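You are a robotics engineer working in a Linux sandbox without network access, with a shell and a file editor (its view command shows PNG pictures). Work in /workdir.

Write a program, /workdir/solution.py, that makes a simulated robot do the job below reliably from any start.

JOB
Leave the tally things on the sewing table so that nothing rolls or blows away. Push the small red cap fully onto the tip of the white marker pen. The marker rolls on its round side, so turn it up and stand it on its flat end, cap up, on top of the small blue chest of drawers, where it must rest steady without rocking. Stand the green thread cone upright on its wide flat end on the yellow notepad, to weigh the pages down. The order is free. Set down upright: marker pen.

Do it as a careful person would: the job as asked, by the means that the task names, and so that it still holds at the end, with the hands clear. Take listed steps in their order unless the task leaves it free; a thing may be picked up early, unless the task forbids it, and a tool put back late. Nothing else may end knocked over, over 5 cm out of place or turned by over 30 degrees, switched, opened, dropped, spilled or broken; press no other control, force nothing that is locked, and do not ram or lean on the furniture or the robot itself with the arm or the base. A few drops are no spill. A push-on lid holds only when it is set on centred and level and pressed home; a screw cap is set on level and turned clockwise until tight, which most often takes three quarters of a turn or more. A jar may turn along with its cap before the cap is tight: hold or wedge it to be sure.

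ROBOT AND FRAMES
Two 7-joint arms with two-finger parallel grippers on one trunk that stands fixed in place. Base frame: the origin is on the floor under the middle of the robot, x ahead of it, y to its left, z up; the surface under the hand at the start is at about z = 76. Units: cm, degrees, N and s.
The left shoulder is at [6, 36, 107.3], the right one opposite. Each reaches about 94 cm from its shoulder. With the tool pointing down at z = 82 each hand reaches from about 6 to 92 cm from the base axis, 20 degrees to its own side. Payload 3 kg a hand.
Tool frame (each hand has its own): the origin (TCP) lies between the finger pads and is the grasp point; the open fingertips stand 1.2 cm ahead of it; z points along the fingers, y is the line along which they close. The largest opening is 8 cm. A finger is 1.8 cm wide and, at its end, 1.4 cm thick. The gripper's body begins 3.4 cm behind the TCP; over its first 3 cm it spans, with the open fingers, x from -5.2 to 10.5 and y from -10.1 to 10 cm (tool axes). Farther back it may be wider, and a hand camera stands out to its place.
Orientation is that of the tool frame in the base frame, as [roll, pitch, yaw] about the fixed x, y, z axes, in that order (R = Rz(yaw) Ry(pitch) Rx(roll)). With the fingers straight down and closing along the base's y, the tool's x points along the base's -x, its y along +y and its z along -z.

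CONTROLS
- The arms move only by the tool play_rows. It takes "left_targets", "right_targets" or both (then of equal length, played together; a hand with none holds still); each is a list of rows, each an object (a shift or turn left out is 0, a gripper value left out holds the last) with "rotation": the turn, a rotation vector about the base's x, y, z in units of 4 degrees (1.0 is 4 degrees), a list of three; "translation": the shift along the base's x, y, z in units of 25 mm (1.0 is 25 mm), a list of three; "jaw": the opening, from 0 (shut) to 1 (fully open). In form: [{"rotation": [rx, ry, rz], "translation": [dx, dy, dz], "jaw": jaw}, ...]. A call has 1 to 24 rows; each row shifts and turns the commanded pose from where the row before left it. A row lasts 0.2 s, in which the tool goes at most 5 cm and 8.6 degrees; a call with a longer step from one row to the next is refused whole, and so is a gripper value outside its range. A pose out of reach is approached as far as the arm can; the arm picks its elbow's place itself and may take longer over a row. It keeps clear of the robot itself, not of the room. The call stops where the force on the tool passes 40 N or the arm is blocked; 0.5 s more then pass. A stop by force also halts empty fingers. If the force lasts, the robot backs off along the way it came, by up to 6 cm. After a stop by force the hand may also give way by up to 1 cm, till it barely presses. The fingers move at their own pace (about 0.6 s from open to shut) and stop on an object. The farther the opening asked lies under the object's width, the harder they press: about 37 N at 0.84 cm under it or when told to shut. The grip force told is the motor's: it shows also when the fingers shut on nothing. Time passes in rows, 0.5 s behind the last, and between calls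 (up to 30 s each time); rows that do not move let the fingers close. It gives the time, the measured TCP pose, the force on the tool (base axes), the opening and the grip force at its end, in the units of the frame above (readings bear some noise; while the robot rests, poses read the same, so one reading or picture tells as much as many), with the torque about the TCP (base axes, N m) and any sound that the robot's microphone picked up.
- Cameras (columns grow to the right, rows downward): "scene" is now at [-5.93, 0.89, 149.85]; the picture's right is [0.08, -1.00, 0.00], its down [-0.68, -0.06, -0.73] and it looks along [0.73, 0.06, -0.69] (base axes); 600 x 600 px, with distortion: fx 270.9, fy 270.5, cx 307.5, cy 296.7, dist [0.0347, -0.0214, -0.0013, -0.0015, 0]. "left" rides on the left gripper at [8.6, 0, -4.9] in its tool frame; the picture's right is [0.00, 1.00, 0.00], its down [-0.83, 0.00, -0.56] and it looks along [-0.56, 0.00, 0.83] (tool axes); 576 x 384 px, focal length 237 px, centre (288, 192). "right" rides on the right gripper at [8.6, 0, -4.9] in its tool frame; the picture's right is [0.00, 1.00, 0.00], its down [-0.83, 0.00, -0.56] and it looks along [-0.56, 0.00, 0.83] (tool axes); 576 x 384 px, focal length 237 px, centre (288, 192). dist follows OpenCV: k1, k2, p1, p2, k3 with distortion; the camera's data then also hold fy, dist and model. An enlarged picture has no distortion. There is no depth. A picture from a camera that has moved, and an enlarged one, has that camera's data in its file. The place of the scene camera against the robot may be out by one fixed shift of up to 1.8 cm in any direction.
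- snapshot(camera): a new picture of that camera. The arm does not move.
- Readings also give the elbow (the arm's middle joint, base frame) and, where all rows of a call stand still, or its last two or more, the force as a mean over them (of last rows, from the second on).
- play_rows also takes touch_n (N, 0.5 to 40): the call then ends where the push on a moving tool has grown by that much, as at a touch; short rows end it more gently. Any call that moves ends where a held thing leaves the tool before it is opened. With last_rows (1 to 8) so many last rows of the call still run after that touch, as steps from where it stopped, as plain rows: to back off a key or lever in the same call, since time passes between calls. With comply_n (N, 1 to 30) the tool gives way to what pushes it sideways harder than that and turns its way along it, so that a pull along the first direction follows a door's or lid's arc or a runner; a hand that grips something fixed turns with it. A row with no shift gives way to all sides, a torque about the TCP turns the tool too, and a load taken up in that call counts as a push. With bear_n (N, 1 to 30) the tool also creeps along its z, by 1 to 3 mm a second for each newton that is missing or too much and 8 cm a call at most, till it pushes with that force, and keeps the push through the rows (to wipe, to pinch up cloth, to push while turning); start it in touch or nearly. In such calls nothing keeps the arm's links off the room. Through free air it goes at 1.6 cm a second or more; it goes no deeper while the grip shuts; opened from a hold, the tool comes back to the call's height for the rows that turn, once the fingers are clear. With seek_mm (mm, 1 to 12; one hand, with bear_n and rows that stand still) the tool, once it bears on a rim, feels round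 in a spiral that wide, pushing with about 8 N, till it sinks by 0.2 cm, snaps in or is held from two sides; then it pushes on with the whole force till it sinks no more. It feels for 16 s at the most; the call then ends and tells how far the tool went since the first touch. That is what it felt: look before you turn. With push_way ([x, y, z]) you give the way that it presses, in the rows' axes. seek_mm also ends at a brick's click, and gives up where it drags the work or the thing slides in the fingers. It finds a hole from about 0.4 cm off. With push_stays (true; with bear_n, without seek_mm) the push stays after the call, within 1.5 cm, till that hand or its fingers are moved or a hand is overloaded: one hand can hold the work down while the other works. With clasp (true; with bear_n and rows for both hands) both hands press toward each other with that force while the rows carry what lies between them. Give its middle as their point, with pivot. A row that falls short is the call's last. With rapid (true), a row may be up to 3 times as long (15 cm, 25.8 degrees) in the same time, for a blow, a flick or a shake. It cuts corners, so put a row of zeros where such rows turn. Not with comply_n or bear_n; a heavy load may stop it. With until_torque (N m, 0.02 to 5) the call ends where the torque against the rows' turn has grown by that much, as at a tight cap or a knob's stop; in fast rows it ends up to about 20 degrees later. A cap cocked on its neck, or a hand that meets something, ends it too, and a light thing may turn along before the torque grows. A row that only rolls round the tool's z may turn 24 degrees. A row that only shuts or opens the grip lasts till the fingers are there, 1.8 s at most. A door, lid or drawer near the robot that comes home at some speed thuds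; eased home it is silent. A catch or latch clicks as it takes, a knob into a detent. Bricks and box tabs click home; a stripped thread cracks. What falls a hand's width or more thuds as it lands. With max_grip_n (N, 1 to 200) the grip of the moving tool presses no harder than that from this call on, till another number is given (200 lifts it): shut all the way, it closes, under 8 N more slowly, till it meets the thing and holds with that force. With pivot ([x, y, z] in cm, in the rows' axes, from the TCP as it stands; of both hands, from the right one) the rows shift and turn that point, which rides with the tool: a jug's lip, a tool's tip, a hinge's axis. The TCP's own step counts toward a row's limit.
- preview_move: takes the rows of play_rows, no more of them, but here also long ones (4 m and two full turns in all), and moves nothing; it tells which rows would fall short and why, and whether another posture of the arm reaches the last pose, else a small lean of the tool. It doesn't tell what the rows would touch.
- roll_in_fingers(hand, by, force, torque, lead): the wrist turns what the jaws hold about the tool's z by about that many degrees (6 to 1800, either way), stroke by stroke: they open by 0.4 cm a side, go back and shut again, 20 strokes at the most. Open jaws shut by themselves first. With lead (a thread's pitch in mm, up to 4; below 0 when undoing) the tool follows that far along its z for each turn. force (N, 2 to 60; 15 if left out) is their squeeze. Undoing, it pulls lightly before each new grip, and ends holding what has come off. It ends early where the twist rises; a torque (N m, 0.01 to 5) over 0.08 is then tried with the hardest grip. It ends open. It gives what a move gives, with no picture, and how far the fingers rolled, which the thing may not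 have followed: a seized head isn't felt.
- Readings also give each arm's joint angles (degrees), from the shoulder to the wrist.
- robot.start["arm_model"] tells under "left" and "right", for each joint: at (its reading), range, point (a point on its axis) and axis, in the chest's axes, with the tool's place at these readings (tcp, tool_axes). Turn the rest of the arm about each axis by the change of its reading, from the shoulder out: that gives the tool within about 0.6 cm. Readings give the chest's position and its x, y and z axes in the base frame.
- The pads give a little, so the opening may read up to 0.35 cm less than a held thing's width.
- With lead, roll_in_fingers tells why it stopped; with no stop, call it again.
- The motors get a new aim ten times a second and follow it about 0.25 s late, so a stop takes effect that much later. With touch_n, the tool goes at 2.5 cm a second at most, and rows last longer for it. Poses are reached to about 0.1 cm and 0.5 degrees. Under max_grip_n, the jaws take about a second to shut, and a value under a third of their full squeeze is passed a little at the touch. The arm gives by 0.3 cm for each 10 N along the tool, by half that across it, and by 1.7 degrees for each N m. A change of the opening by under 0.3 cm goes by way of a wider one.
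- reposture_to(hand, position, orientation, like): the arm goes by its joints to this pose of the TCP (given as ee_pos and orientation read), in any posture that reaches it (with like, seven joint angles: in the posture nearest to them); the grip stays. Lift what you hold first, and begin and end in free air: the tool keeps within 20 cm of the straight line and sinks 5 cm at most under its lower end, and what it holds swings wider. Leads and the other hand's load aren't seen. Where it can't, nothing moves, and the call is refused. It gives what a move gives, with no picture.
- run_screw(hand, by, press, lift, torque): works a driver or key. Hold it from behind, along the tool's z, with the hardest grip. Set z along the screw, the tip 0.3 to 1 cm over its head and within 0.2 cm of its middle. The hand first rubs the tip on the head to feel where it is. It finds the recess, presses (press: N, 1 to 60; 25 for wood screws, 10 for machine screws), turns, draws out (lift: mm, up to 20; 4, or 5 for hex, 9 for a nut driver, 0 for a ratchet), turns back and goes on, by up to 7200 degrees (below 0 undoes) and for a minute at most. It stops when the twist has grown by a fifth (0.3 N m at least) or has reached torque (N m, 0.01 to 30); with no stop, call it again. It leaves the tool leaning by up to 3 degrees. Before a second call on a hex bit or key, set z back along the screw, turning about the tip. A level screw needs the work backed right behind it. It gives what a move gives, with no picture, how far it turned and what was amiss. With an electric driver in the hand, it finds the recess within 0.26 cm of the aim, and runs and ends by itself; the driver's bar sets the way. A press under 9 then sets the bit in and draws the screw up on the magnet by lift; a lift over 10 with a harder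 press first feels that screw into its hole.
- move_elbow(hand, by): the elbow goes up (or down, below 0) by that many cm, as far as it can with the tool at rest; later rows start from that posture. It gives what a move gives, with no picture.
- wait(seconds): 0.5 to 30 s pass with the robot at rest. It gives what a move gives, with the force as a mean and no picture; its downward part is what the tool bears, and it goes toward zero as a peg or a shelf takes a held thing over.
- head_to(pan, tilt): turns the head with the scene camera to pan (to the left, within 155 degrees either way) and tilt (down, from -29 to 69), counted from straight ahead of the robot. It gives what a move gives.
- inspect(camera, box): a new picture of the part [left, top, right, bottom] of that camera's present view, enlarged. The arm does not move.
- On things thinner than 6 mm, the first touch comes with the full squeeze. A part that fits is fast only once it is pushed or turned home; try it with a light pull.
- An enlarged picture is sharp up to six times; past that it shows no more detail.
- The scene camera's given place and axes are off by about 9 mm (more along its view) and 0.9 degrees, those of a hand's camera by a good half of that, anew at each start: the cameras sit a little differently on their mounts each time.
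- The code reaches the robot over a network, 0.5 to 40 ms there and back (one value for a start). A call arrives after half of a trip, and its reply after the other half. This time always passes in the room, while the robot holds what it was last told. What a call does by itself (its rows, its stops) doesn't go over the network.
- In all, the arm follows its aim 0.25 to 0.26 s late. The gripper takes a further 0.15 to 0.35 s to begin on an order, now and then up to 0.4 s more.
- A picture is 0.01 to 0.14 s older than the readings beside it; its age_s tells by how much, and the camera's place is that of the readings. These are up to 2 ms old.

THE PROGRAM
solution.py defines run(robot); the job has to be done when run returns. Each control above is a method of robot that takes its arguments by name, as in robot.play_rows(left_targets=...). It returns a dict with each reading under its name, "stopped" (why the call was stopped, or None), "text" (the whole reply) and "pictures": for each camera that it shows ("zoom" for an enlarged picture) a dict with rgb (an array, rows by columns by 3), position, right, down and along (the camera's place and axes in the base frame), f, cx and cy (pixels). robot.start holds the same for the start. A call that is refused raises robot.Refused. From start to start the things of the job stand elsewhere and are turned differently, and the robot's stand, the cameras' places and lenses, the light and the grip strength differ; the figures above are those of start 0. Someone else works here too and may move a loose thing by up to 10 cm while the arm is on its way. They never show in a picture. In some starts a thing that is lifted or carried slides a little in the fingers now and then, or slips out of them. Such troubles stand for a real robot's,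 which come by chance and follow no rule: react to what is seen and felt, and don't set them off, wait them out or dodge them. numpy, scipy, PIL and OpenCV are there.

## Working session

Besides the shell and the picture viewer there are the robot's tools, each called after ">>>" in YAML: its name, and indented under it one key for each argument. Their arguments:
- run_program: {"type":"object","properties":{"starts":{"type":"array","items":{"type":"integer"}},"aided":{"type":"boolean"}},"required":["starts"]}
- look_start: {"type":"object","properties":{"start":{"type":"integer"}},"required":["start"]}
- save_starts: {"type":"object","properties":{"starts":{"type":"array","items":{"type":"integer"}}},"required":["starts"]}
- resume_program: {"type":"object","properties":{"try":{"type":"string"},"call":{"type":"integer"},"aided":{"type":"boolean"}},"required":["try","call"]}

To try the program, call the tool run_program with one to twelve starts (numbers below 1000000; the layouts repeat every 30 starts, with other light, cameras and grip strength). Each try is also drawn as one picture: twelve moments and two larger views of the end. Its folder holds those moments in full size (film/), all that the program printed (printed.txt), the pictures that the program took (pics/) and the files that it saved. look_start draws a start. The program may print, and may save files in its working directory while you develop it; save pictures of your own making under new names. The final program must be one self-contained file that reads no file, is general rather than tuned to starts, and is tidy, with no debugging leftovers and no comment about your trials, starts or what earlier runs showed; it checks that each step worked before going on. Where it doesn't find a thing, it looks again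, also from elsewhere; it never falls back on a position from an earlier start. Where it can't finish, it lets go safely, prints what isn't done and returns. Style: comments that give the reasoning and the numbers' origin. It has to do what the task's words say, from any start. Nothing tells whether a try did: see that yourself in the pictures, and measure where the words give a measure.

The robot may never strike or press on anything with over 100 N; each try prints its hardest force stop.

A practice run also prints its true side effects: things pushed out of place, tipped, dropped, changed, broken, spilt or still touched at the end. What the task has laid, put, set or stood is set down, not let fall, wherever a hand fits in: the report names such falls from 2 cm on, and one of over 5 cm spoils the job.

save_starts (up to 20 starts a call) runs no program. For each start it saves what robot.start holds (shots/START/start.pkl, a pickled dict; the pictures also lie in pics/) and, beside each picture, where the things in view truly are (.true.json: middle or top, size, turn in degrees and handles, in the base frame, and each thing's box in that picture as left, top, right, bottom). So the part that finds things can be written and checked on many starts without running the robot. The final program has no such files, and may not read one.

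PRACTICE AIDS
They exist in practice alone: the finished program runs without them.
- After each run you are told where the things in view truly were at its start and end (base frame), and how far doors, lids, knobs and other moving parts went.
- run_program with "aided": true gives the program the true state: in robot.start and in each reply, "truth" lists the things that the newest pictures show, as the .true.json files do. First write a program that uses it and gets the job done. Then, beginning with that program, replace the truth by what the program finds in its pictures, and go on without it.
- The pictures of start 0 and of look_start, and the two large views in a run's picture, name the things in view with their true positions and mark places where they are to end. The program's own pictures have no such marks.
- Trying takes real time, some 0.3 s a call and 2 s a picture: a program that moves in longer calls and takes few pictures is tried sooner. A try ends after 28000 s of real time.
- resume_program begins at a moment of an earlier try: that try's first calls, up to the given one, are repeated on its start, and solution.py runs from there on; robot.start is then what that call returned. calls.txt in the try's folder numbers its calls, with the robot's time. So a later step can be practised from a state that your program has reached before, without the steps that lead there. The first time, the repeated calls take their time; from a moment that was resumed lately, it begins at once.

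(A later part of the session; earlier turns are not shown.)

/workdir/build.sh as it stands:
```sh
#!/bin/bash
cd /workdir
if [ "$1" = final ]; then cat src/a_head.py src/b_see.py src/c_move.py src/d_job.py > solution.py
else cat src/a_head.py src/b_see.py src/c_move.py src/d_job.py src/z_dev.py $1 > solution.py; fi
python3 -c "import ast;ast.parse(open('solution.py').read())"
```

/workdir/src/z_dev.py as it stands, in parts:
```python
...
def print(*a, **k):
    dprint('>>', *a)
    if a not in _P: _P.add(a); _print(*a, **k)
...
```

```bash
cd /workdir && cat t_plan.py t_graze.py t_14.py src/z_dev.py ed.py lg.sh
```

```text
"""Planner test with true poses and a kinematic stand-in for the robot."""
from rp import *
import json,time
np.set_printoptions(precision=0,suppress=True,linewidth=200)
m=load(); globals().update({k:v for k,v in m.__dict__.items() if not k.startswith('__')})
N={'marker pen':PEN,'marker cap':CAP,'small parts chest':CHEST,'green thread cone':CONE,'tally pad':PAD}
class Rb:
    Refused=KeyError
def setup(s):
    d=pickle.load(open(f'shots/{s}/start.pkl','rb')); r=Rb(); r.start=d; j=Job(r)
    th={}
    for c in('left','right','scene'):
        for t in json.load(open(f'shots/{s}/pics/000_{c}.true.json'))['things']: th[t['name']]=t
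    yaw=45 if s==14 else 0
    T=pose(np.array(th['marker cap']['centre'])*[1,1,0]+[0,0,76],'Z',yaw)@pose((-6,-19.8,0))
    j.scene=Scene(T)
    for a,o in zip(j.arms,j.arms[::-1]): a.scene,a.other=j.scene,o
    for n,sh in N.items():
        t=th[n]; M=(pose(t['centre'],'ZY',t['yaw']+90,90) if sh is PEN else pose(t['centre'],'Z',t['yaw']+90*(sh is CAP)))@pose(-UP*sh.height/2)
        if sh is CAP: M=M@pose((-.2,0,0))
        j.scene.things[sh]=M
    return j
OUT=[]
def play(self,stances,opening=None,cm=3.,degrees=7.,**o):
    steps=subdivide(np.vstack([self.aim,stances]),2,6)
    if self.load and len(stances)==4 and np.linalg.norm((steps[-1]-self.aim)[:2])>5 and self.load is not CONE: OUT.append('~'+'/'.join('%.0f,%.0f'%(self.scene.from_edge(p[:3]),p[2]-76) for p in np.array(stances)[[0,1,3]]))
    q,miss,_=self.chain.follow(self.reading('joint angles')[None],steps[None])
    self.aim=steps[-1]; T=tool_pose(self.aim); R=self.link.readings
    R[self.name+'_joint angles']=q[0,-1]; R[self.name+'_ee_pos']=T[:3,3]; R[self.name+'_orientation']=Rotation.from_matrix(T[:3,:3]).as_euler('xyz',degrees=True)
    if opening is not None: R[self.name+'_opening']=opening
    if miss.max()>.5: OUT.append('MISS%.1f'%miss.max())
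    if o.get('touch_n')==2:
        self.aim=shifted(self.aim,UP*1.2); R[self.name+'_ee_pos']=self.aim[:3]; return 'touch'
def grip(self,o,**k): self.link.readings[self.name+'_opening']=o or self.width
Job.survey=lambda s:None
Arm.play=play; Arm.grip=grip
Job.look=lambda *a:None; Job.check_hold=lambda *a:None; Job.press_home=lambda s,arm:arm.go([shifted(arm.aim,-UP*1.5)]) or True; Arm.close_up=lambda *a:None
def focus(self,arm,shape,p=None): arm.width=GRIPS[shape].width; return True
Job.focus=focus
_t=Arm.travel
def travel(self,goals,opening=None,**k):
    a=self.aim; p=None
    i=_t(self,goals,opening)
    c=self.cost(self.aim[None,None].repeat(2,1),self.reading('joint angles'),self.opening,self.scene.obstacles(),self.load and (self.load,self.hold))[0][0]
    if np.abs(a-self.aim)[:2].max()>1 or abs(a[2]-self.aim[2])<.1: OUT.append(f"{self.name[0]}{'#%d'%i if i else ''}{self.aim[[0,1,3,5]].round().astype(int).tolist()}c{c:.0f}".replace(' ',''))
    return i
Arm.travel=travel
if __name__=='__main__':
  for s in map(int,sys.argv[1:]) if len(sys.argv)>1 else range(30):
    j=setup(s); OUT.clear(); t0=time.time()
    try:
        OUT.append(str(j.run()))
    except Trouble as e: OUT.append('TROUBLE '+str(e))
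    print(s,' '.join(OUT),'%.0fs'%(time.time()-t0),flush=True)
"""True clearance of the planned travels, with a fine finger model."""
import t_plan
from t_plan import *
def fine(opening):
    pts=[]
    for part in FINGER_PARTS:
        for f in finger_points(part,opening):
            pts+= [np.linspace(a,b,7) for i,a in enumerate(f) for b in f[i+1:]]
    return np.unique(np.vstack(pts).round(2),axis=0)
REC=[]
_r=Arm.route
def route(self,goal,opening):
    t0=time.process_time(); p=_r(self,goal,opening); dt=time.process_time()-t0
    if p is None: REC.append((9,'none',dt,0,0)); return p
    steps=subdivide(np.vstack([self.aim,p]),.3,2)
    side=np.linalg.norm(np.diff(steps,axis=0,prepend=self.aim[None])*(1,1,0,.17,.17,.17),axis=1)>.05
    f=fine(opening); balls=np.vstack([np.c_[f,np.zeros(len(f))],HAND_BALLS])
    if self.load: balls=np.vstack([balls,np.c_[np.vstack(self.load.parts(self.hold)),np.zeros(len(np.vstack(self.load.parts(self.hold))))]])
    c=balls[:,:3]@np.swapaxes(tool_turns(steps),1,2)+steps[:,None,:3]
    out=(9,'')
    things={**self.scene.last_seen,**self.scene.things}
    for name,M,prisms in [('fit',self.scene.table,FITTINGS)]+[(s.name[:5],things[s],s.prisms) for s in things]:
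        d=(np.min([q.distance(local(M,c)) for q in prisms],0)-balls[:,3])[side]
        if d.size and d.min()<out[0]: out=(d.min(),name+('F' if d.min(0).argmin()<len(f) else 'H' if d.min(0).argmin()<len(f)+len(HAND_BALLS) else 'L')+('+'+self.load.name[:3] if self.load else ''))
    risk=0
    if self.load and self.load is not CONE:
        sc=np.maximum(steps[:,2]-76,1)/3; risk=((np.exp(-np.maximum(self.scene.from_edge(steps[:,:3]),0)/sc)+sc/30)*np.linalg.norm(np.diff(steps[:,:3],axis=0,prepend=self.aim[None,:3]),axis=1)).sum()
    REC.append((*out,dt,risk,np.linalg.norm(np.diff(steps[:,:3],axis=0),axis=1).sum()*bool(self.load))); return p
Arm.route=route
if __name__=='__main__':
  for s in map(int,sys.argv[1:]):
    j=setup(s); OUT.clear(); REC.clear()
    try: res=j.run()
    except Trouble as e: res='TROUBLE '+str(e)
    print(s,res,len(REC),'cpu %.1f'%sum(r[2] for r in REC),'risk %.1f way %.0f'%(sum(r[3] for r in REC),sum(r[4] for r in REC)),' '.join('%.1f:%s'%r[:2] for r in sorted(REC) if r[0]<1.5),flush=True)
import t_plan
from t_plan import *
np.set_printoptions(precision=0,suppress=True,linewidth=200)
start,log=pickle.load(open('runs/049_start3044/log.pkl','rb'))
j=setup(14); arm=j.arms[0]; print(arm.chain.limits.T, arm.home, arm.reading('joint angles'), start['left_ee_pos'], start['left_joint angles'])
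def at(n,heading):
    for _,_,r in log[:n]:
        j.link.readings.update({k:v for k,v in r.items() if k.startswith('left_')})
    arm.aim=stance_of(arm.pose,heading)
j.scene.things[PEN]=pose((26.3,73.6,76))
for n,h in ((42,120),(46,0)):
    at(n,h); print(n,arm.aim,arm.reading('joint angles'))
    st,c,al=j.grips(CAP,j.scene.things[CAP],True)
    obstacles=j.scene.obstacles(skip=[CAP])
    turns=np.swapaxes(tool_turns(st),1,2)
    room=arm.room(HAND_BALLS[:,:3]@turns+st[:,None,:3],HAND_BALLS[:,3],obstacles,76)
    fb=finger_balls(4.5); room2=arm.room(fb[:,:3]@turns+st[:,None,:3],fb[:,3],obstacles,0)
    ok=(np.minimum(room,room2)>.4)&np.isfinite(c)
    paths=np.stack([np.broadcast_to(arm.aim,st.shape),drawn_back(st,7),st],1)[ok]
    q,miss,fa=arm.chain.follow(np.tile(arm.reading('joint angles'),(len(paths),1)),subdivide(paths,4,10))
    mar=np.minimum(q-arm.chain.limits[:,0],arm.chain.limits[:,1]-q).min(1)
    fr=arm.room(fa[:,-1],FOREARM_BALLS[:,2],obstacles,76)
    for s,r,qq,mm,ms,f,cc in zip(st[ok],np.minimum(room,room2)[ok],q[:,-1],mar,miss.max(1),fr,c[ok]):
        if mm.min()>-25 and s[2]<79: print('  ',s[[3,5]],'room %.1f fore %.1f cost %.0f'%(r,f,cc),qq,'margin %.0f j%d'%(mm.min(),mm.argmin()+1),'miss %.1f'%ms)


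# ======================= DEV HOOKS
import pickle, time, traceback
np.set_printoptions(precision=2, suppress=True, linewidth=200)
_N = {PEN: 'marker pen', CAP: 'marker cap', CHEST: 'small parts chest', CONE: 'green thread cone', PAD: 'tally pad', CAPPED: 'marker pen'}
_LOG = []; _T = {}; _S = {'depth': 0, 'n': 0, 'link': None}
_F = []; _print = print
def dprint(*a): _F.append(' '.join(map(str, a)))
_P = set()
def print(*a, **k):
    dprint('>>', *a)
    if a not in _P: _P.add(a); _print(*a, **k)
_H = {}
def _slips(n, name, r):
    for arm in _S.get('arms', []):
        if not arm.load or name != 'play_rows' or arm.opening > 7:
            if not arm.load: _H.pop(arm.name, None)
            continue
        t = _T.get(_N[arm.load])
        if not t or t.get('when') != r.get('time'): continue
        now = (arm.load, local(arm.pose, t['centre']))
        old = _H.get(arm.name)
        if old and old[0] is now[0] and np.linalg.norm(old[1] - now[1]) > 0.3:
            dprint(f"      #{n} SLIP {arm.load.name} by {now[1] - old[1]} z {t['centre']} tilt {t['tilt']} open {arm.opening} F {arm.reading('grip_force')} t={r['time']}")
        _H[arm.name] = now
def _moves(n, r):
    for t in r.get('truth') or []:
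        old = _T.get(t['name'])
        held = [_N[a.load] for a in _S.get('arms', []) if a.load] + ['marker cap'] * any(a.load is CAPPED for a in _S.get('arms', []))
        if old and t['name'] in _N.values() and t['name'] not in held and np.linalg.norm(np.subtract(old['centre'], t['centre'])) > 1:
            dprint(f"      #{n} MOVED {t['name']} {old['centre']} {old.get('yaw')} -> {t['centre']} {t.get('yaw')} tilt {t.get('tilt')} t={r.get('time')}")
_init = Job.__init__
def _jinit(self, robot): _init(self, robot); _S['arms'] = self.arms
Job.__init__ = _jinit
_call = Link.call
def _tcall(self, name, **k):
    r = _call(self, name, **k); _S['n'] += 1; _S['link'] = self
    _moves(_S['n'], r)
    for t in r.get('truth') or []: _T[t['name']] = dict(t, when=r.get('time'))
    _slips(_S['n'], name, r)
    _LOG.append((name, k, r))
    if r.get('stopped') or 'heard' in r['text'] or 'out of reach' in r['text']:
        dprint('      #%d' % _S['n'], 'STOP', r.get('stopped'), [l for l in r['text'].split('\n') if 'heard' in l or 'out of reach' in l])
    return r
Link.call = _tcall
def _err(shape, M):
    t = _T.get(_N[shape])
    if M is None or t is None: return 'n/a'
    c = moved(M, UP * (6.1 if shape is CAPPED else shape.height / 2) + (np.array([.17, 0, 0]) if shape is CAP else 0))
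    return f"err {c - t['centre']} tilt {np.degrees(np.arccos(np.clip(M[2,2],-1,1))):.1f}/{t['tilt']} at {t['centre']}"
def _wrap(cls, name, after=None):
    f = getattr(cls, name)
    def g(self, *a, **k):
        t0 = time.process_time(); _S['depth'] += 1
        try: r = f(self, *a, **k)
        finally: _S['depth'] -= 1
        dprint('  ' * _S['depth'] + f"#{_S['n']} {name} {time.process_time() - t0:.1f}s", after(self, r, *a, **k) if after else '')
        return r
    setattr(cls, name, g)
def _hold(arm):
    H = arm.hold; a = H[:3, 2]; s = -H[:3, 3] @ a
    return f"along {s:.2f} off {moved(H, UP * s)} ang {np.degrees(np.arctan2(a[0], -a[2])):.1f} {np.degrees(np.arcsin(a[1])):.1f} clipy {H[1,0]:.2f} open {arm.opening}"
_wrap(Job, 'look', lambda s, r, arm, view=None: arm.name + ' ' + ' | '.join(f"{sh.name[:5]} {_err(sh, M).split(' tilt')[0]}{'' if stands(M) else 'L'}" for sh, M in s.scene.things.items()))
_wrap(Job, 'focus', lambda s, r, arm, shape, p=None: f"{shape.name} {r} {_err(shape, s.scene.things.get(shape))}")
_wrap(Job, 'check_hold', lambda s, r, arm, p=None: f"{arm.load.name} {_hold(arm)} {_err(arm.load, arm.pose @ arm.hold)}")
_wrap(Job, 'plan', lambda s, r, arm, shape, o, st: f"{arm.name} {shape.name} {[tuple(np.round(g[[3,5]]).astype(int).tolist()) for g in r[0]]} {np.round(r[1])}")
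_wrap(Job, 'slip_on', lambda s, r, arm: f"{r} pen {_T.get('marker pen',{}).get('centre')} {_T.get('marker pen',{}).get('tilt')} cap {_T.get('marker cap',{}).get('centre')}")
_wrap(Arm, 'travel', lambda s, r, *a, **k: f"{s.name} #{r} {s.aim} q {np.round(s.reading('joint angles')).astype(int)} t={s.link.readings['time']}")
for _n in ('take', 'set_down', 'press_home', 'peer', 'recover', 'give_up_load', 'lay_anew', 'make_way'): _wrap(Job, _n)
_run = run
def run(robot):
    for t in robot.start.get('truth') or []: _T[t['name']] = t
    try: _run(robot)
    except Exception: traceback.print_exc(file=__import__('sys').stdout)
    finally:
        pickle.dump((robot.start, _LOG), open('log.pkl', 'wb')); open('dev.txt', 'w').write('\n'.join(_F) + '\n')
        _print('\n'.join([l.strip()[:110] for l in _F if 'SLIP' in l or 'MOVED' in l][:4]))
A,B,C,D,Z='src/a_head.py','src/b_see.py','src/c_move.py','src/d_job.py','src/z_dev.py'
def sub(f,a,b):
    s=open(f).read(); assert s.count(a)==1,(f,s.count(a),a); open(f,'w').write(s.replace(a,b))
def between(f,a,b,new):
    s=open(f).read(); i=s.index(a); j=s.index(b,i) if b else len(s); open(f,'w').write(s[:i]+new+s[j:])
#!/bin/bash
# lg.sh RUN START : condensed log
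f=$(ls -d runs/$(printf %03d $1)_start$2)
( [ -f $f/dev.txt ] && cat $f/dev.txt || cat $f/printed.txt ) | grep -v 'binding strip' | grep -v '^  File\|^    [a-z~^]\|^ *[~^]' | sed 's/the force on the tool changed by as much as was asked; the commanded pose now lies on the row.s line, as far along as the tool got/TOUCH/; s/ err//g; s/  */ /g; s/ 0\. \]/]/g' | cut -c1-${3:-200}
```

```bash
cd /workdir && export OMP_NUM_THREADS=1 && (python3 t_graze.py 0 1 2 5 7 8 10 > /tmp/g1.txt 2>&1 & python3 t_graze.py 11 16 17 23 24 25 26 27 > /tmp/g2.txt 2>&1; wait); cat /tmp/g1.txt /tmp/g2.txt; ls runs | tail -15; ls runs/049_start3044; ./lg.sh 49 3044 170 | grep -v 'look\|focus\|check_hold' | head -60
```

```text
0 [] 13 cpu 12.5 risk 33.2 way 99 
1 [] 13 cpu 11.5 risk 23.8 way 98 
2 [] 13 cpu 10.8 risk 22.4 way 104 
5 [] 13 cpu 9.3 risk 26.8 way 101 
7 [] 13 cpu 12.3 risk 22.5 way 114 
8 [] 13 cpu 11.6 risk 24.5 way 92 
10 [] 13 cpu 11.5 risk 21.6 way 101 
11 [] 13 cpu 11.6 risk 26.6 way 113 
16 [] 13 cpu 11.7 risk 22.3 way 98 
17 [] 13 cpu 11.7 risk 25.8 way 101 
23 [] 13 cpu 10.2 risk 23.5 way 92 
24 [] 13 cpu 11.6 risk 25.1 way 95 
25 [] 13 cpu 11.4 risk 28.6 way 104 
26 [] 13 cpu 11.8 risk 19.5 way 98 
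27 [] 13 cpu 11.4 risk 25.7 way 90 
048_start3036
048_start3037
048_start3038
048_start3039
048_start3040
048_start3041
048_start3042
048_start3043
048_start3044
048_start3045
048_start3046
048_start3047
049_start3037
049_start3044
050_start3044
calls.txt
dev.txt
film
film.png
log.pkl
pics
printed.txt
solution.py
 #4 plan 1.1s left marker pen [(44, -18), (104, -5), (92, -5), (104, -5), (80, -5), (68, -5)] [126. 157. 158. 166. 166. 181.]
 #6 travel 0.7s left #1 [ 18.4 67.93 91. 104.23 0. -5. ] q [-103 -24 43 168 27 30 18] t=12.8
 #8 plan 1.0s left marker pen [(95, -5), (95, -5), (107, -5), (83, -5), (107, -5), (71, -5)] [145. 148. 149. 154. 158. 171.]
 #9 travel 0.0s left #0 [ 18.26 68.12 84.45 106.69 0. -5. ] q [-119 -6 55 168 9 12 33] t=15.8
>> Setback: the marker pen has been moved.
#12 recover 0.0s 
 #13 travel 0.1s left #0 [ 18.33 74.99 103. 45.5 0. 15. ] q [-99 -15 28 137 0 69 -27] t=22.3
#16 peer 0.8s 
 #16 plan 0.8s left marker pen [(44, -18), (44, -25), (92, -5), (80, -5), (68, -5), (104, -5)] [136. 154. 159. 167. 183. 184.]
 #17 travel 0.7s left #2 [18.35 68.92 91. 91.6 0. -5. ] q [-101 -21 39 167 24 28 6] t=27.8
 #19 plan 0.7s left marker pen [(92, -5), (80, -5), (104, -5), (68, -5), (44, -5), (56, -5)] [159. 168. 182. 185. 191. 191.]
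 #20 travel 0.0s left #0 [18.38 68.82 84.45 91.67 0. -5. ] q [-116 -4 49 168 4 10 21] t=30.7
#25 take 3.1s 
 #33 travel 0.1s left #0 [ 26.23 73.67 84.25 120. -0.55 85.12] q [-128 62 49 109 11 92 45] t=45.7
 #37 STOP stopped in row 15 (left hand): TOUCH []
#42 set_down 1.2s 
 #42 plan 0.3s left cap [] []
 #42 plan 0.2s right cap [] []
 #44 travel 0.1s left #0 [ 29.38 58.49 103. -4.5 0. 30. ] q [-140 53 118 142 -46 106 1] t=63.1
 #46 peer 1.0s 
 #46 plan 0.2s left cap [] []
 #46 plan 0.2s right cap [] []
>> Setback: no hand can take the cap where it has to go.
#46 recover 0.0s 
 #46 plan 0.7s left marker pen [(120, 75), (120, 60), (105, 75), (105, 60), (135, 75), (105, 45)] [38. 38. 39. 40. 44. 45.]
 #47 travel 0.1s left #0 [ 23.12 78.89 91. 120. 0. 75. ] q [-131 55 54 105 9 96 49] t=70.4
 #49 plan 0.5s left marker pen [(120, 60), (120, 45), (105, 60), (135, 60), (135, 45), (105, 45)] [31. 32. 34. 34. 35. 36.]
 #50 travel 0.0s left #0 [ 23.46 78.24 91. 120. 0. 60. ] q [-134 45 58 114 5 84 48] t=73.3
 #52 plan 0.8s left marker pen [(120, 60), (120, 45), (105, 60), (135, 60), (105, 45), (135, 45)] [31. 32. 34. 35. 35. 36.]
 #53 travel 0.0s left #0 [ 23.39 78.28 86.5 120. 0. 60. ] q [-131 49 54 113 2 81 47] t=75.9
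 #58 take 4.2s 
 #63 travel 0.0s left #0 [ 32.21 78.75 85.36 150. -0.02 60.13] q [-134 49 60 128 21 47 55] t=87.2
 #67 STOP stopped in row 14 (left hand): TOUCH []
 #72 set_down 1.0s 
#72 make_way 5.3s 
 #72 plan 0.2s left cap [] []
 #72 plan 0.1s right cap [] []
 #74 travel 0.1s left #0 [ 29.27 58.45 103. -4.5 0. 30. ] q [-144 48 120 143 -44 102 -2] t=104.3
 #76 peer 0.7s 
 #76 plan 0.2s left cap [] []
 #76 plan 0.1s right cap [] []
>> Setback: no hand can take the cap where it has to go.
#76 recover 0.0s 
 #76 plan 0.4s left marker pen [(150, 60), (135, 60), (135, 75), (150, 45), (150, 75), (165, 45)] [34. 36. 37. 38. 40. 45.]
 #77 travel 0.1s left #0 [ 26.93 81.72 91. 150. 0. 60. ] q [-144 45 64 125 19 58 58] t=110.9
 #79 plan 0.5s left marker pen [(150, 45), (150, 60), (135, 60), (165, 45), (135, 75), (165, 60)] [32. 32. 34. 35. 37. 40.]
 #80 travel 0.0s left #0 [ 26.94 81.77 86.5 150. 0. 60. ] q [-140 49 60 124 17 54 56] t=113.2
 #85 take 1.9s 
 #90 travel 0.0s left #0 [ 25.15 74.61 85.43 105. 0.04 60. ] q [-128 52 55 114 -6 86 44] t=124.8
 #94 STOP stopped in row 14 (left hand): TOUCH []
 #99 set_down 1.0s 
#99 make_way 3.0s 
 #99 plan 0.3s left cap [] []
 #99 plan 0.2s right cap [] []
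 #100 travel 0.1s left #0 [ 28.91 60.93 103. 20.5 0. 30. ] q [-149 40 116 138 -34 98 10] t=139.4
 #102 peer 0.9s 
 #102 plan 0.2s left cap [] []
 #102 plan 0.2s right cap [] []
>> Setback: no hand can take the cap where it has to go.
#102 recover 0.0s 
```

```bash
cd /workdir && cat src/a_head.py
```

```text
"""Stand the green cone on the notepad, cap the marker and stand it on the chest of drawers.

The marker is first stood on the table, so that one hand can put the cap on from above and
press it home against the table. It is then lifted by its cap on to the chest.

Each round of work begins with a look and does whatever is still missing. A thing that was
moved or has slipped is therefore simply found and taken again.

Units are cm, degrees and N. A pose is a 4x4 matrix; a tool pose that the arm is sent to is a
"stance" [x, y, z, heading, roll, tilt]. Shapes were measured in enlarged hand-camera pictures.
"""
from collections import Counter
from contextlib import suppress
from dataclasses import dataclass
from itertools import product

import cv2
import numpy as np
from scipy.ndimage import map_coordinates
from scipy.optimize import minimize
from scipy.spatial.distance import cdist
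from scipy.spatial.transform import Rotation

HANDS = ("left", "right")
UP = np.array([0.0, 0.0, 1.0])
TABLE_Z = 76.0
TABLE_HALF_WIDTH = 40.0
WORK_DEPTH = 62.0           # the loose things are sought this far in from the table's front edge


class Trouble(Exception):
    """A step did not work; the message says what was seen or felt."""


class Slid(Trouble):
    """The grip went slack or the opening changed while a thing was carried."""


class Blocked(Trouble):
    """There is no free way to where a hand has to go."""


class Awkward(Trouble):
    """No grip is free with which a thing could be brought to its place."""

    def __init__(self, shape):
        super().__init__(f"no hand can take the {shape.name} where it has to go")
        self.shape = shape


class Missing(Trouble):
    """A search of the whole table did not find a thing."""


# ---------------------------------------------------------------------------------- geometry

def pose(at=(0, 0, 0), axes="Z", *angles):
    """The pose at a point, turned about its own axes in the order given."""
    matrix = np.eye(4)
    matrix[:3, 3] = at
    for axis, angle in zip(axes, np.radians(angles)):
        i, j = {"X": (1, 2), "Y": (2, 0), "Z": (0, 1)}[axis]
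        turn = np.eye(4)
        turn[i, i] = turn[j, j] = np.cos(angle)
        turn[j, i], turn[i, j] = np.sin(angle), -np.sin(angle)
        matrix = matrix @ turn
    return matrix


def moved(matrix, points):
    return np.asarray(points, float) @ matrix[:3, :3].T + matrix[:3, 3]


def local(matrix, points):
    return (np.asarray(points, float) - matrix[:3, 3]) @ matrix[:3, :3]


def heading_of(vector):
    return np.degrees(np.arctan2(vector[1], vector[0]))


def wrapped(angle, period=360):
    """The same angle, within half a period of zero."""
    return (angle + period / 2) % period - period / 2


def lathe(*profile):
    """Corner points of a convex round body from its (height, radius) profile."""
    angle = np.linspace(0, 2 * np.pi, 24, endpoint=False)
    return np.vstack([np.c_[r * np.cos(angle), r * np.sin(angle), np.full(24, z)] for z, r in profile])


def block(xs, ys, zs):
    return np.array([(x, y, z) for x in xs for y in ys for z in zs], float)


def surroundings(points, matrix, margin):
    """Points of a thing, moved to its pose and spread by a margin to all sides."""
    return (moved(matrix, points)[:, None] + block(*[(-margin, margin)] * 3)).reshape(-1, 3)


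@dataclass(frozen=True)
class Prism:
    """An obstacle: a rectangle with rounded corners, drawn out along z. Covers box and cylinder."""
    centre: tuple
    half: tuple
    radius: float = 0.0

    def distance(self, points):
        beyond = np.abs(points - self.centre) - self.half
        flat = np.hypot(*np.moveaxis(np.maximum(beyond[..., :2], 0), -1, 0))
        flat += np.minimum(beyond[..., :2].max(-1), 0) - self.radius
        high = beyond[..., 2]
        return np.hypot(np.maximum(flat, 0), np.maximum(high, 0)) + np.minimum(np.maximum(flat, high), 0)

    def corners(self):
        if self.radius:
            return lathe((-self.half[2], self.radius), (self.half[2], self.radius)) + self.centre
        return block(*[(-half, half) for half in self.half]) + self.centre


def post(x, y, low, high, radius):
    return Prism((x, y, (low + high) / 2), (0, 0, (high - low) / 2), radius)


def crate(xs, ys, zs):
    limits = np.array([xs, ys, zs], float)
    return Prism(tuple(limits.mean(1)), tuple(np.diff(limits)[:, 0] / 2))


# ------------------------------------------------------------------------------------ things

@dataclass(frozen=True, eq=False)
class Shape:
    """A kind of thing. Its origin is the middle of the face it stands on, z runs up its axis."""
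    name: str
    colour: str
    coloured: list          # convex parts that show this colour
    plain: list             # its other convex parts
    prisms: list
    height: float
    lying: tuple = None     # on its side: height of the origin, and lean of the axis from upright
    spins: tuple = (0,)     # turns about its axis from which a fit is begun
    pale: tuple = ()        # flat faces that are grey, or that glare may turn white

    @property
    def middle(self):
        """The point of the axis in the middle of the coloured parts."""
        heights = self.coloured[0][:, 2]
        return UP * (heights.min() + heights.max()) / 2

    def parts(self, matrix):
        """Corner points of all its convex parts, at a pose."""
        return [moved(matrix, part) for part in self.coloured + self.plain]

    def pale_faces(self, matrix, eye):
        """Corner points of the pale faces that are turned to a camera, at a pose."""
        return [moved(matrix, face) for face in self.pale
                if (local(matrix, eye) - face.mean(0)) @ (face.mean(0) - self.middle) > 0]


RADIUS = 0.9                # of both barrel and cap
BARREL_TOP = 8.75           # the cap's mouth comes to rest here when it is home
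NECK_TOP = 11.25            # a cap that misses the neck stands on it at this height
CAP_HEIGHT = 4.7
BARREL = lathe((0, RADIUS), (BARREL_TOP, RADIUS))
CAP_TOP = lathe((CAP_HEIGHT, 0.74))
CAP_PARTS = [lathe((0, RADIUS), (4.48, RADIUS), (CAP_HEIGHT, 0.74)),
             block((0.85, 1.25), (-0.17, 0.17), (0.8, 4.33))]       # the clip marks the cap's x

PEN = Shape("marker pen", "red",
            [lathe((BARREL_TOP, 0.55), (10.8, 0.55), (11.3, 0.3)), lathe((11.3, 0.18), (11.9, 0.18), (12.2, 0.02))],
            [BARREL], [post(0, 0, 0, 12.2, RADIUS)], 12.2, (RADIUS, 90))
CAP = Shape("cap", "red", CAP_PARTS, [], [post(0, 0, 0, CAP_HEIGHT, 1.1)], CAP_HEIGHT,
            (RADIUS, 90), (60, 180, 300), (CAP_TOP,))
CAPPED = Shape("capped marker", "red", [part + UP * BARREL_TOP for part in CAP_PARTS], [BARREL],
               [post(0, 0, 0, 13.45, 1.1)], BARREL_TOP + CAP_HEIGHT, (RADIUS, 90), (60, 180, 300),
               (CAP_TOP + UP * BARREL_TOP,))
CONE = Shape("green cone", "green", [lathe((0.5, 3.4), (10.3, 2.44), (10.7, 1.3))], [lathe((10.7, 1.2), (12, 1.2))],
             [post(0, 0, 0, top, radius) for top, radius in ((5, 3.4), (8, 2.9), (10.5, 2.5), (12, 1.2))],
             12.0, (3.42, 95.5))
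PAD = Shape("notepad", "yellow", [block((-10.5, 10.5), (-13.7, 13.7), (0.4, 0.8))], [],
            [crate((-10.5, 10.5), (-13.7, 13.7), (0, 0.8))], 0.8, None, (0, 45, 90, 135))
# The grey drawer fronts and their handles may be at either end.
CHEST = Shape("chest of drawers", "slate", [block((-8, 8), (-9, 9), (0, 12.2))], [],
              [crate((-8, 8), (-9, 9), (0, 12.2)), crate((-10.8, 10.8), (-4, 4), (0, 8.6))], 12.2, None,
              (0, 30, 60, 90, 120, 150), tuple(block((x,), (-9, 9), (0, 12.2)) for x in (8, -8)))

# The fixed fittings, from the middle of the table's front edge (x inward, y to the left), with 0.4 cm to
# spare. The thread stand's plates begin at 6.2 cm, but a hand under them needs 2.5 cm to lift a thing.
FITTINGS = [post(14.3, -4, 0, 53, 1.0), post(14.3, -4, 0, 0.5, 2.3),    # pole and foot of the thread stand
            crate((6.8, 21.8), (-4.7, -3.3), (3, 6.5)), crate((4, 26), (-5, -3), (49.5, 51.5)),     # its cross arms
            post(6.8, -4, 3.7, 7.2, 4.9), post(6.8, -4, 7, 14.2, 0.7),      # empty plate and spindle
            post(21.8, -4, 3.7, 7.2, 4.9), post(21.8, -4, 7, 19.2, 3.5),    # plate with the red cone
            crate((35, 90), (13, 27), (0, 25)), crate((40, 52), (15, 24), (0, 31)),  # sewing machine
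            crate((42.5, 73.5), (-11, -4.5), (0, 8))]               # brush
# Other red things, with 1.3 cm to spare for an error in their place: on the table the red cone and
# the brush's handle, and on the notepad the binding strip, which may be at either end.
RED_FITTINGS = [post(21.5, -4, 6, 19, 4.6), crate((41.7, 74.3), (-11.3, -4.2), (2.2, 8.8))]
BINDING = [block((-11.8, 11.8), (13 * end, 17.3 * end), (0, 1)) for end in (1, -1)]
```

```bash
cd /workdir && ls runs/050_start3044; sed -n 40,50p runs/049_start3044/calls.txt | cut -c1-160; cat > solution.py <<'EOF'
import numpy as np
def run(robot):
    def show(t, r):
        print(t, np.round(r['left_joint angles']), r['left_elbow'], r['left_ee_pos'], r['left_orientation'], r['time'], r.get('stopped'))
    show('start', robot.start)
    for by in (10, 30):
        try:
            r = robot.move_elbow(hand='left', by=by); show('elbow', r); print(r['text'][:300])
        except robot.Refused as e: print('refused', e)
EOF
```

```text
calls.txt
film
film.png
pics
printed.txt
solution.py
40 55.6 s play_rows
41 55.6 s snapshot
42 55.8 s inspect
43 62.0 s play_rows
44 63.1 s play_rows
45 63.1 s snapshot
46 63.4 s inspect
47 70.4 s play_rows
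48 70.4 s snapshot
49 71.2 s inspect
50 73.3 s play_rows
```

>>> resume_program:
  try: "049_start3044"
  call: 46

```text
start 3044: the program ran to its end; ended at 66 s after 2 calls; force stops 0; side effects: none; picture: runs/051_start3044/film.png
truly, at the start (base frame, cm): marker pen middle [18.3, 69.1, 76.9], turned 169.0 degrees; small parts chest middle [38.7, 61.9, 82.1], turned -128.0 degrees; green thread cone middle [58.3, 23.3, 82.0], turned -122.0 degrees; tally pad middle [76.5, 42.9, 76.4], turned -21.0 degrees; speed dial middle [46.2, 86.6, 103.7], turned to 0.0 degrees (shut -90.0, open 90.0); handwheel middle [45.1, 79.7, 96.2], turned to 0.0 degrees (shut 0.0, open 360.0); marker cap middle [23.5, 58.6, 78.3], turned -135.0 degrees
truly, at the end (base frame, cm): marker pen middle [26.5, 73.2, 82.1], turned -92.0 degrees; small parts chest middle [38.7, 61.9, 82.1], turned -128.0 degrees; green thread cone middle [58.3, 23.3, 82.0], turned -122.0 degrees; tally pad middle [76.5, 42.9, 76.4], turned -21.0 degrees; upper parts drawer middle [38.2, 61.3, 83.7], slid to 0.0 (shut 0.0, open 11.0); marker cap middle [23.5, 58.6, 78.3], turned -135.0 degrees; lower parts drawer middle [38.2, 61.3, 77.9], slid to 0.0 (shut 0.0, open 11.0); red thread cone middle [51.3, 52.7, 89.0], turned -135.0 degrees; handwheel middle [45.1, 79.7, 96.2], turned to 0.0 degrees (shut 0.0, open 360.0); bobbin winder latch middle [50.5, 81.4, 102.0], turned to -35.0 degrees (shut -35.0, open 10.0); speed dial middle [46.2, 86.6, 103.7], turned to 0.0 degrees (shut -90.0, open 90.0); counter reset button middle [49.2, 88.8, 102.5], slid to -0.0 (shut 0.0, open 0.3); stitch length dial middle [46.6, 89.9, 92.8], turned to -15.0 degrees (shut -105.0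, open 105.0); reverse lever middle [46.1, 90.0, 86.8], turned to -0.0 degrees (shut 0.0, open 25.0)
truly, parts that move: speed dial turns from -90 (shut) to 90 (open) degrees: 0 at the start, 0 to 0 on the way, 0 at the end; handwheel turns from 0 (shut) to 360 (open) degrees: 0 at the start, 0 to 0 on the way, 0 at the end; upper parts drawer slides from 0 (shut) to 110 (open) mm: 0 at the start, 0 to 0 on the way, 0 at the end; lower parts drawer slides from 0 (shut) to 110 (open) mm: 0 at the start, 0 to 0 on the way, 0 at the end; power switch turns from -40 (shut) to 40 (open) degrees: 40 at the start, 40 to 40 on the way, 40 at the end; bobbin winder latch turns from -35 (shut) to 10 (open) degrees: -35 at the start, -35 to -35 on the way, -35 at the end; stitch length dial turns from -105 (shut) to 105 (open) degrees: -15 at the start, -15 to -15 on the way, -15 at the end; reverse lever turns from 0 (shut) to 25 (open) degrees: -0 at the start, -0 to -0 on the way, -0 at the end
start [-140.   53.  118.  142.  -46.  106.    1.] [-6.71, 56.35, 129.49] [29.47, 58.53, 103.0] [180.0, -30.1, 175.7] 63.4 None
elbow [-163.   32.  133.  144.  -34.   90.  -14.] [-3.35, 45.24, 137.36] [29.46, 58.59, 102.92] [-179.9, -30.1, 175.7] 64.7 None
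time: 64.7
left_ee_pos: [29.46, 58.59, 102.92]
left_orientation: [-179.9, -30.1, 175.7]
left_force: [-0.3, -0.4, -0.9]
left_wrist_torque: [0.0, 0.03, 0.03]
left_opening: 8.01
left_grip_force: 0.0
left_joint angles: [-162.8, 31.5, 133.4, 144.4, -33.6, 90.2, -14.0]
left_elbow: [-3.35, 45.24, 137.36]
l
elbow [-163.   32.  133.  144.  -34.   90.  -14.] [-3.35, 45.24, 137.36] [29.48, 58.55, 102.94] [180.0, -30.1, 175.7] 65.5 None
time: 65.5
left_ee_pos: [29.48, 58.55, 102.94]
left_orientation: [180.0, -30.1, 175.7]
left_force: [-0.5, -0.6, 0.3]
left_wrist_torque: [0.01, 0.03, -0.01]
left_opening: 8.01
left_grip_force: 0.1
left_joint angles: [-162.8, 31.6, 133.4, 144.4, -33.6, 90.3, -13.9]
left_elbow: [-3.35, 45.24, 137.36]
l
```

```bash
cd /workdir && ./build.sh final && export OMP_NUM_THREADS=1 && cat rp.py; ls shots | tr '\n' ' '; python3 t_plan.py 14; ./lg.sh 49 3044 170 | grep -v 'look\|focus\|check_hold' | tail -52
```

```text
"""Replay a logged run against the current sources (as far as the calls agree)."""
import pickle,sys,numpy as np
class End(BaseException): pass
class Fake:
    class Refused(Exception): pass
    def __init__(s,d,upto=None):
        s.start,s.log=pickle.load(open(d+'/log.pkl','rb')); s.i=0; s.upto=upto or len(s.log)
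    def __getattr__(s,name):
        def f(**k):
            if s.i>=s.upto: raise End()
            n,kk,r=s.log[s.i]
            if n!=name: print('DIVERGED at',s.i,n,name); raise End()
            s.i+=1; return r
        return f
def load(dev=False):
    g={'__name__':'sol'}
    import types; m=types.ModuleType('sol'); sys.modules['sol']=m
    exec(compile(''.join(open('src/'+f).read() for f in ['a_head.py','b_see.py','c_move.py','d_job.py']+['z_dev.py']*dev),'solution.py','exec'),m.__dict__)
    return m
def job_at(d,upto,dev=False):
    m=load(dev); r=Fake(d,upto); j=m.Job(r)
    try: j.run()
    except End: pass
    return m,j
0 1 10 100 101 102 103 104 105 106 107 108 109 11 110 111 112 113 114 115 116 117 118 119 12 120 121 122 123 124 125 126 127 128 129 13 134 139 14 149 15 155 16 161 164 17 172 18 185 19 194 2 20 21 22 224 23 24 25 26 27 28 29 3 30 31 32 33 34 35 36 37 38 39 4 5 6 7 8 9 14 l#1[18,69,91,-5]c26 ~9,8/10,8/10,8 l[24,73,120,85]c8 l[18,60,165,60]c25 ~9,6/9,19/11,19 l[25,73,120,60]c4 l[23,76,120,60]c5 ~16,15/16,27/19,27 l[39,62,135,60]c9 l[7,78,0,0]c1 l[56,19,-120,45]c5 l[58,23,-105,0]c2 l[58,23,-105,0]c2 l[76,43,-45,0]c4 [] 51s
 #102 peer 0.9s 
 #102 plan 0.2s left cap [] []
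 #102 plan 0.2s right cap [] []
>> Setback: no hand can take the cap where it has to go.
#102 recover 0.0s 
 #102 plan 0.6s left marker pen [(105, 60), (120, 60), (105, 45), (120, 45), (120, 75), (105, 75)] [33. 33. 36. 37. 37. 37.]
 #103 travel 0.1s left #0 [ 23.5 80.39 91. 105. 0. 60. ] q [-125 51 55 101 -4 98 44] t=145.3
 #105 plan 0.8s left marker pen [(105, 60), (105, 45), (135, 60), (105, 75), (135, 45), (135, 75)] [32. 33. 36. 37. 37. 39.]
 #106 travel 0.0s left #0 [ 23.46 80.32 86.5 105. 0. 60. ] q [-123 55 52 101 -6 94 43] t=147.9
 #111 take 2.5s 
 #116 travel 0.0s left #0 [ 32.13 78.84 85.34 150. 0.05 59.92] q [-135 50 60 128 20 47 56] t=160.3
 #120 STOP stopped in row 15 (left hand): TOUCH []
 #125 set_down 1.1s 
#125 make_way 3.7s 
 #125 plan 0.3s left cap [] []
 #125 plan 0.2s right cap [] []
 #127 travel 0.1s left #0 [ 28.86 60.93 103. 20.5 0. 30. ] q [-147 44 114 137 -36 100 12] t=177.7
 #129 peer 0.7s 
 #129 plan 0.1s left cap [] []
 #129 plan 0.1s right cap [] []
>> Setback: no hand can take the cap where it has to go.
#129 recover 0.0s 
#131 travel 0.7s left #1 [ 6.87 77.97 121.48 0. 0. -0. ] q [-155 89 138 115 -64 131 -30] t=185.8
 #132 plan 0.3s left green cone [(-75, 75), (-90, 75), (-105, 75)] [41. 45. 55.]
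 #134 travel 1.1s left #1 [ 59.5 16.32 91. -90. 0. 75. ] q [-110 -53 139 92 -28 90 -49] t=197.9
 #136 plan 1.2s left green cone [(-135, 75), (-150, 75), (-120, 75), (-135, 60), (-120, 60), (-150, 60)] [7. 8. 8. 8. 9. 9.]
 #137 travel 0.0s left #0 [ 53.58 18.63 91. -135. 0. 75. ] q [-89 -29 128 136 -75 55 -30] t=202.2
 #139 plan 0.8s left green cone [(-135, 75), (-150, 75), (-135, 60), (-150, 60), (-120, 75), (-120, 60)] [6. 6. 7. 8. 8. 9.]
 #140 travel 0.0s left #0 [ 53.69 18.49 87.01 -135. 0. 75. ] q [-93 -36 132 134 -73 53 -26] t=204.7
#145 take 5.1s 
 #170 travel 0.1s left #0 [ 76.38 41.66 90.22 -135. -0.06 75.19] q [-130 -54 123 106 -95 24 -24] t=229.6
 #176 STOP stopped in row 6 (left hand): TOUCH []
#181 set_down 1.4s 
#184 travel 0.5s left #0 [ 6.87 77.97 116.48 0. 0. -0. ] q [-102 -26 11 130 5 75 -93] t=256.0
 #185 plan 1.8s left cap [(150, 60), (150, 45), (150, 45), (165, 60), (-30, -35), (150, 30)] [54. 61. 67. 76. 82. 88.]
 #186 travel 0.1s left #0 [ 18.06 61.93 91. 150. 0. 60. ] q [-117 -4 24 158 50 77 21] t=263.9
 #188 plan 1.9s left cap [(150, 60), (150, 45), (150, 45), (165, 60), (150, 30), (150, 30)] [52. 61. 67. 71. 88. 96.]
 #189 travel 0.0s left #0 [ 18.07 61.64 82.8 150. 0. 60. ] q [-121 14 29 156 49 62 15] t=268.1
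#194 take 5.5s 
#203 travel 0.1s left #0 [ 32.03 78.83 94.87 165. 0. 60.01] q [-114 12 39 135 66 61 42] t=284.4
#206 travel 0.0s left #0 [ 28.96 79.65 93.57 165. 0.01 60.02] q [-115 14 36 135 63 62 40] t=286.8
 #211 STOP stopped in row 13 (left hand): TOUCH []
#214 slip_on 0.0s True pen [31.9, 78.6, 82.1] 0 cap [32.1, 78.6, 88.6]
 #215 STOP stopped in row 11 (left hand): TOUCH []
 #216 STOP None ['heard: snap']
#217 press_home 0.0s 
 #227 travel 0.1s left #0 [ 38.76 61.67 102.75 135. 0.02 60.01] q [-104 -12 42 143 62 85 41] t=320.2
 #231 STOP stopped in row 16 (left hand): TOUCH []
 #235 MOVED marker pen [38.6, 61.8, 96.7] -95.0 -> [38.6, 61.8, 94.3] -95.0 tilt 0 t=None
#236 set_down 2.1s 
#237 travel 0.1s left #0 [ 6.87 77.97 116.48 0. 0.] q [-99 -26 8 131 4 75 -92] t=336.9
>> Done.
```

```bash
cd /workdir && cat > solution.py <<'EOF'
import numpy as np
def run(robot):
    def show(t, r):
        print(t, np.round(r['left_joint angles']), r['left_elbow'], r['left_ee_pos'], r['left_orientation'], r['time'], r.get('stopped'))
    show('start', robot.start)
    for by in (3, 3, 3, 3, 3, 30):
        try:
            r = robot.move_elbow(hand='left', by=by); show('elbow', r)
        except robot.Refused as e: print('refused', e)
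    r = robot.play_rows(left_targets=[{'translation':[0,0,.4]}]); show('rows', r)
EOF
```

```text
(no output)
```

>>> resume_program:
  try: "049_start3044"
  call: 42

```text
start 3044: the program ran to its end; ended at 62 s after 7 calls; force stops 0; side effects: none; picture: runs/052_start3044/film.png
truly, at the start (base frame, cm): marker pen middle [18.3, 69.1, 76.9], turned 169.0 degrees; small parts chest middle [38.7, 61.9, 82.1], turned -128.0 degrees; green thread cone middle [58.3, 23.3, 82.0], turned -122.0 degrees; tally pad middle [76.5, 42.9, 76.4], turned -21.0 degrees; speed dial middle [46.2, 86.6, 103.7], turned to 0.0 degrees (shut -90.0, open 90.0); handwheel middle [45.1, 79.7, 96.2], turned to 0.0 degrees (shut 0.0, open 360.0); marker cap middle [23.5, 58.6, 78.3], turned -135.0 degrees
truly, at the end (base frame, cm): marker pen middle [26.5, 73.2, 82.1], turned -92.0 degrees; small parts chest middle [38.7, 61.9, 82.1], turned -128.0 degrees; green thread cone middle [58.3, 23.3, 82.0], turned -122.0 degrees; tally pad middle [76.5, 42.9, 76.4], turned -21.0 degrees; power switch middle [23.8, 87.2, 68.2], turned to 40.0 degrees (shut -40.0, open 40.0); marker cap middle [23.5, 58.6, 78.3], turned -135.0 degrees; upper parts drawer middle [38.2, 61.3, 83.7], slid to 0.0 (shut 0.0, open 11.0); lower parts drawer middle [38.2, 61.3, 77.9], slid to 0.0 (shut 0.0, open 11.0); handwheel middle [45.1, 79.7, 96.2], turned to 0.0 degrees (shut 0.0, open 360.0); reverse lever middle [46.1, 90.0, 86.8], turned to -0.0 degrees (shut 0.0, open 25.0); stitch length dial middle [46.6, 89.9, 92.8], turned to -15.0 degrees (shut -105.0, open 105.0); speed dial middle [46.2, 86.6, 103.7], turned to 0.0 degrees (shut -90.0, open 90.0); bobbin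 winder latch middle [50.5, 81.4, 102.0], turned to -35.0 degrees (shut -35.0, open 10.0); counter reset button middle [49.2, 88.8, 102.5], slid to -0.0 (shut 0.0, open 0.3); binding strip middle [57.7, 94.6, 76.3]; binding strip middle [57.5, 96.3, 76.3]
truly, parts that move: speed dial turns from -90 (shut) to 90 (open) degrees: 0 at the start, 0 to 0 on the way, 0 at the end; handwheel turns from 0 (shut) to 360 (open) degrees: 0 at the start, 0 to 0 on the way, 0 at the end; upper parts drawer slides from 0 (shut) to 110 (open) mm: 0 at the start, 0 to 0 on the way, 0 at the end; lower parts drawer slides from 0 (shut) to 110 (open) mm: 0 at the start, 0 to 0 on the way, 0 at the end; power switch turns from -40 (shut) to 40 (open) degrees: 40 at the start, 40 to 40 on the way, 40 at the end; bobbin winder latch turns from -35 (shut) to 10 (open) degrees: -35 at the start, -35 to -35 on the way, -35 at the end; stitch length dial turns from -105 (shut) to 105 (open) degrees: -15 at the start, -15 to -15 on the way, -15 at the end; reverse lever turns from 0 (shut) to 25 (open) degrees: -0 at the start, -0 to -0 on the way, -0 at the end
start [-124.   68.   46.   93.    9.  101.   44.] [-6.85, 65.29, 113.44] [22.58, 79.68, 82.46] [-169.4, -84.9, -70.5] 55.8 None
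elbow [-115.   62.   35.   93.   17.  104.   37.] [-3.06, 66.26, 116.24] [22.62, 79.68, 82.44] [-169.0, -84.9, -70.8] 56.9 None
elbow [-93.  55.   8.  91.  33. 111.  23.] [5.51, 66.3, 118.94] [22.65, 79.67, 82.48] [-168.8, -84.8, -71.1] 58.2 None
elbow [-93.  55.   8.  91.  33. 111.  23.] [5.76, 66.56, 118.99] [22.59, 79.69, 82.51] [-169.3, -84.8, -70.6] 59.0 None
elbow [-93.  55.   8.  91.  33. 111.  23.] [5.76, 66.56, 118.99] [22.59, 79.69, 82.51] [-169.3, -84.8, -70.5] 59.8 None
elbow [-93.  55.   8.  91.  33. 111.  23.] [5.76, 66.56, 118.99] [22.59, 79.69, 82.51] [-169.3, -84.8, -70.6] 60.6 None
elbow [-93.  55.   8.  91.  33. 111.  23.] [5.76, 66.56, 118.99] [22.59, 79.69, 82.51] [-169.3, -84.8, -70.5] 61.4 None
rows [-93.  53.   8.  92.  34. 112.  24.] [5.38, 66.2, 119.71] [22.61, 79.69, 83.47] [-169.7, -84.8, -70.1] 62.1 None
```

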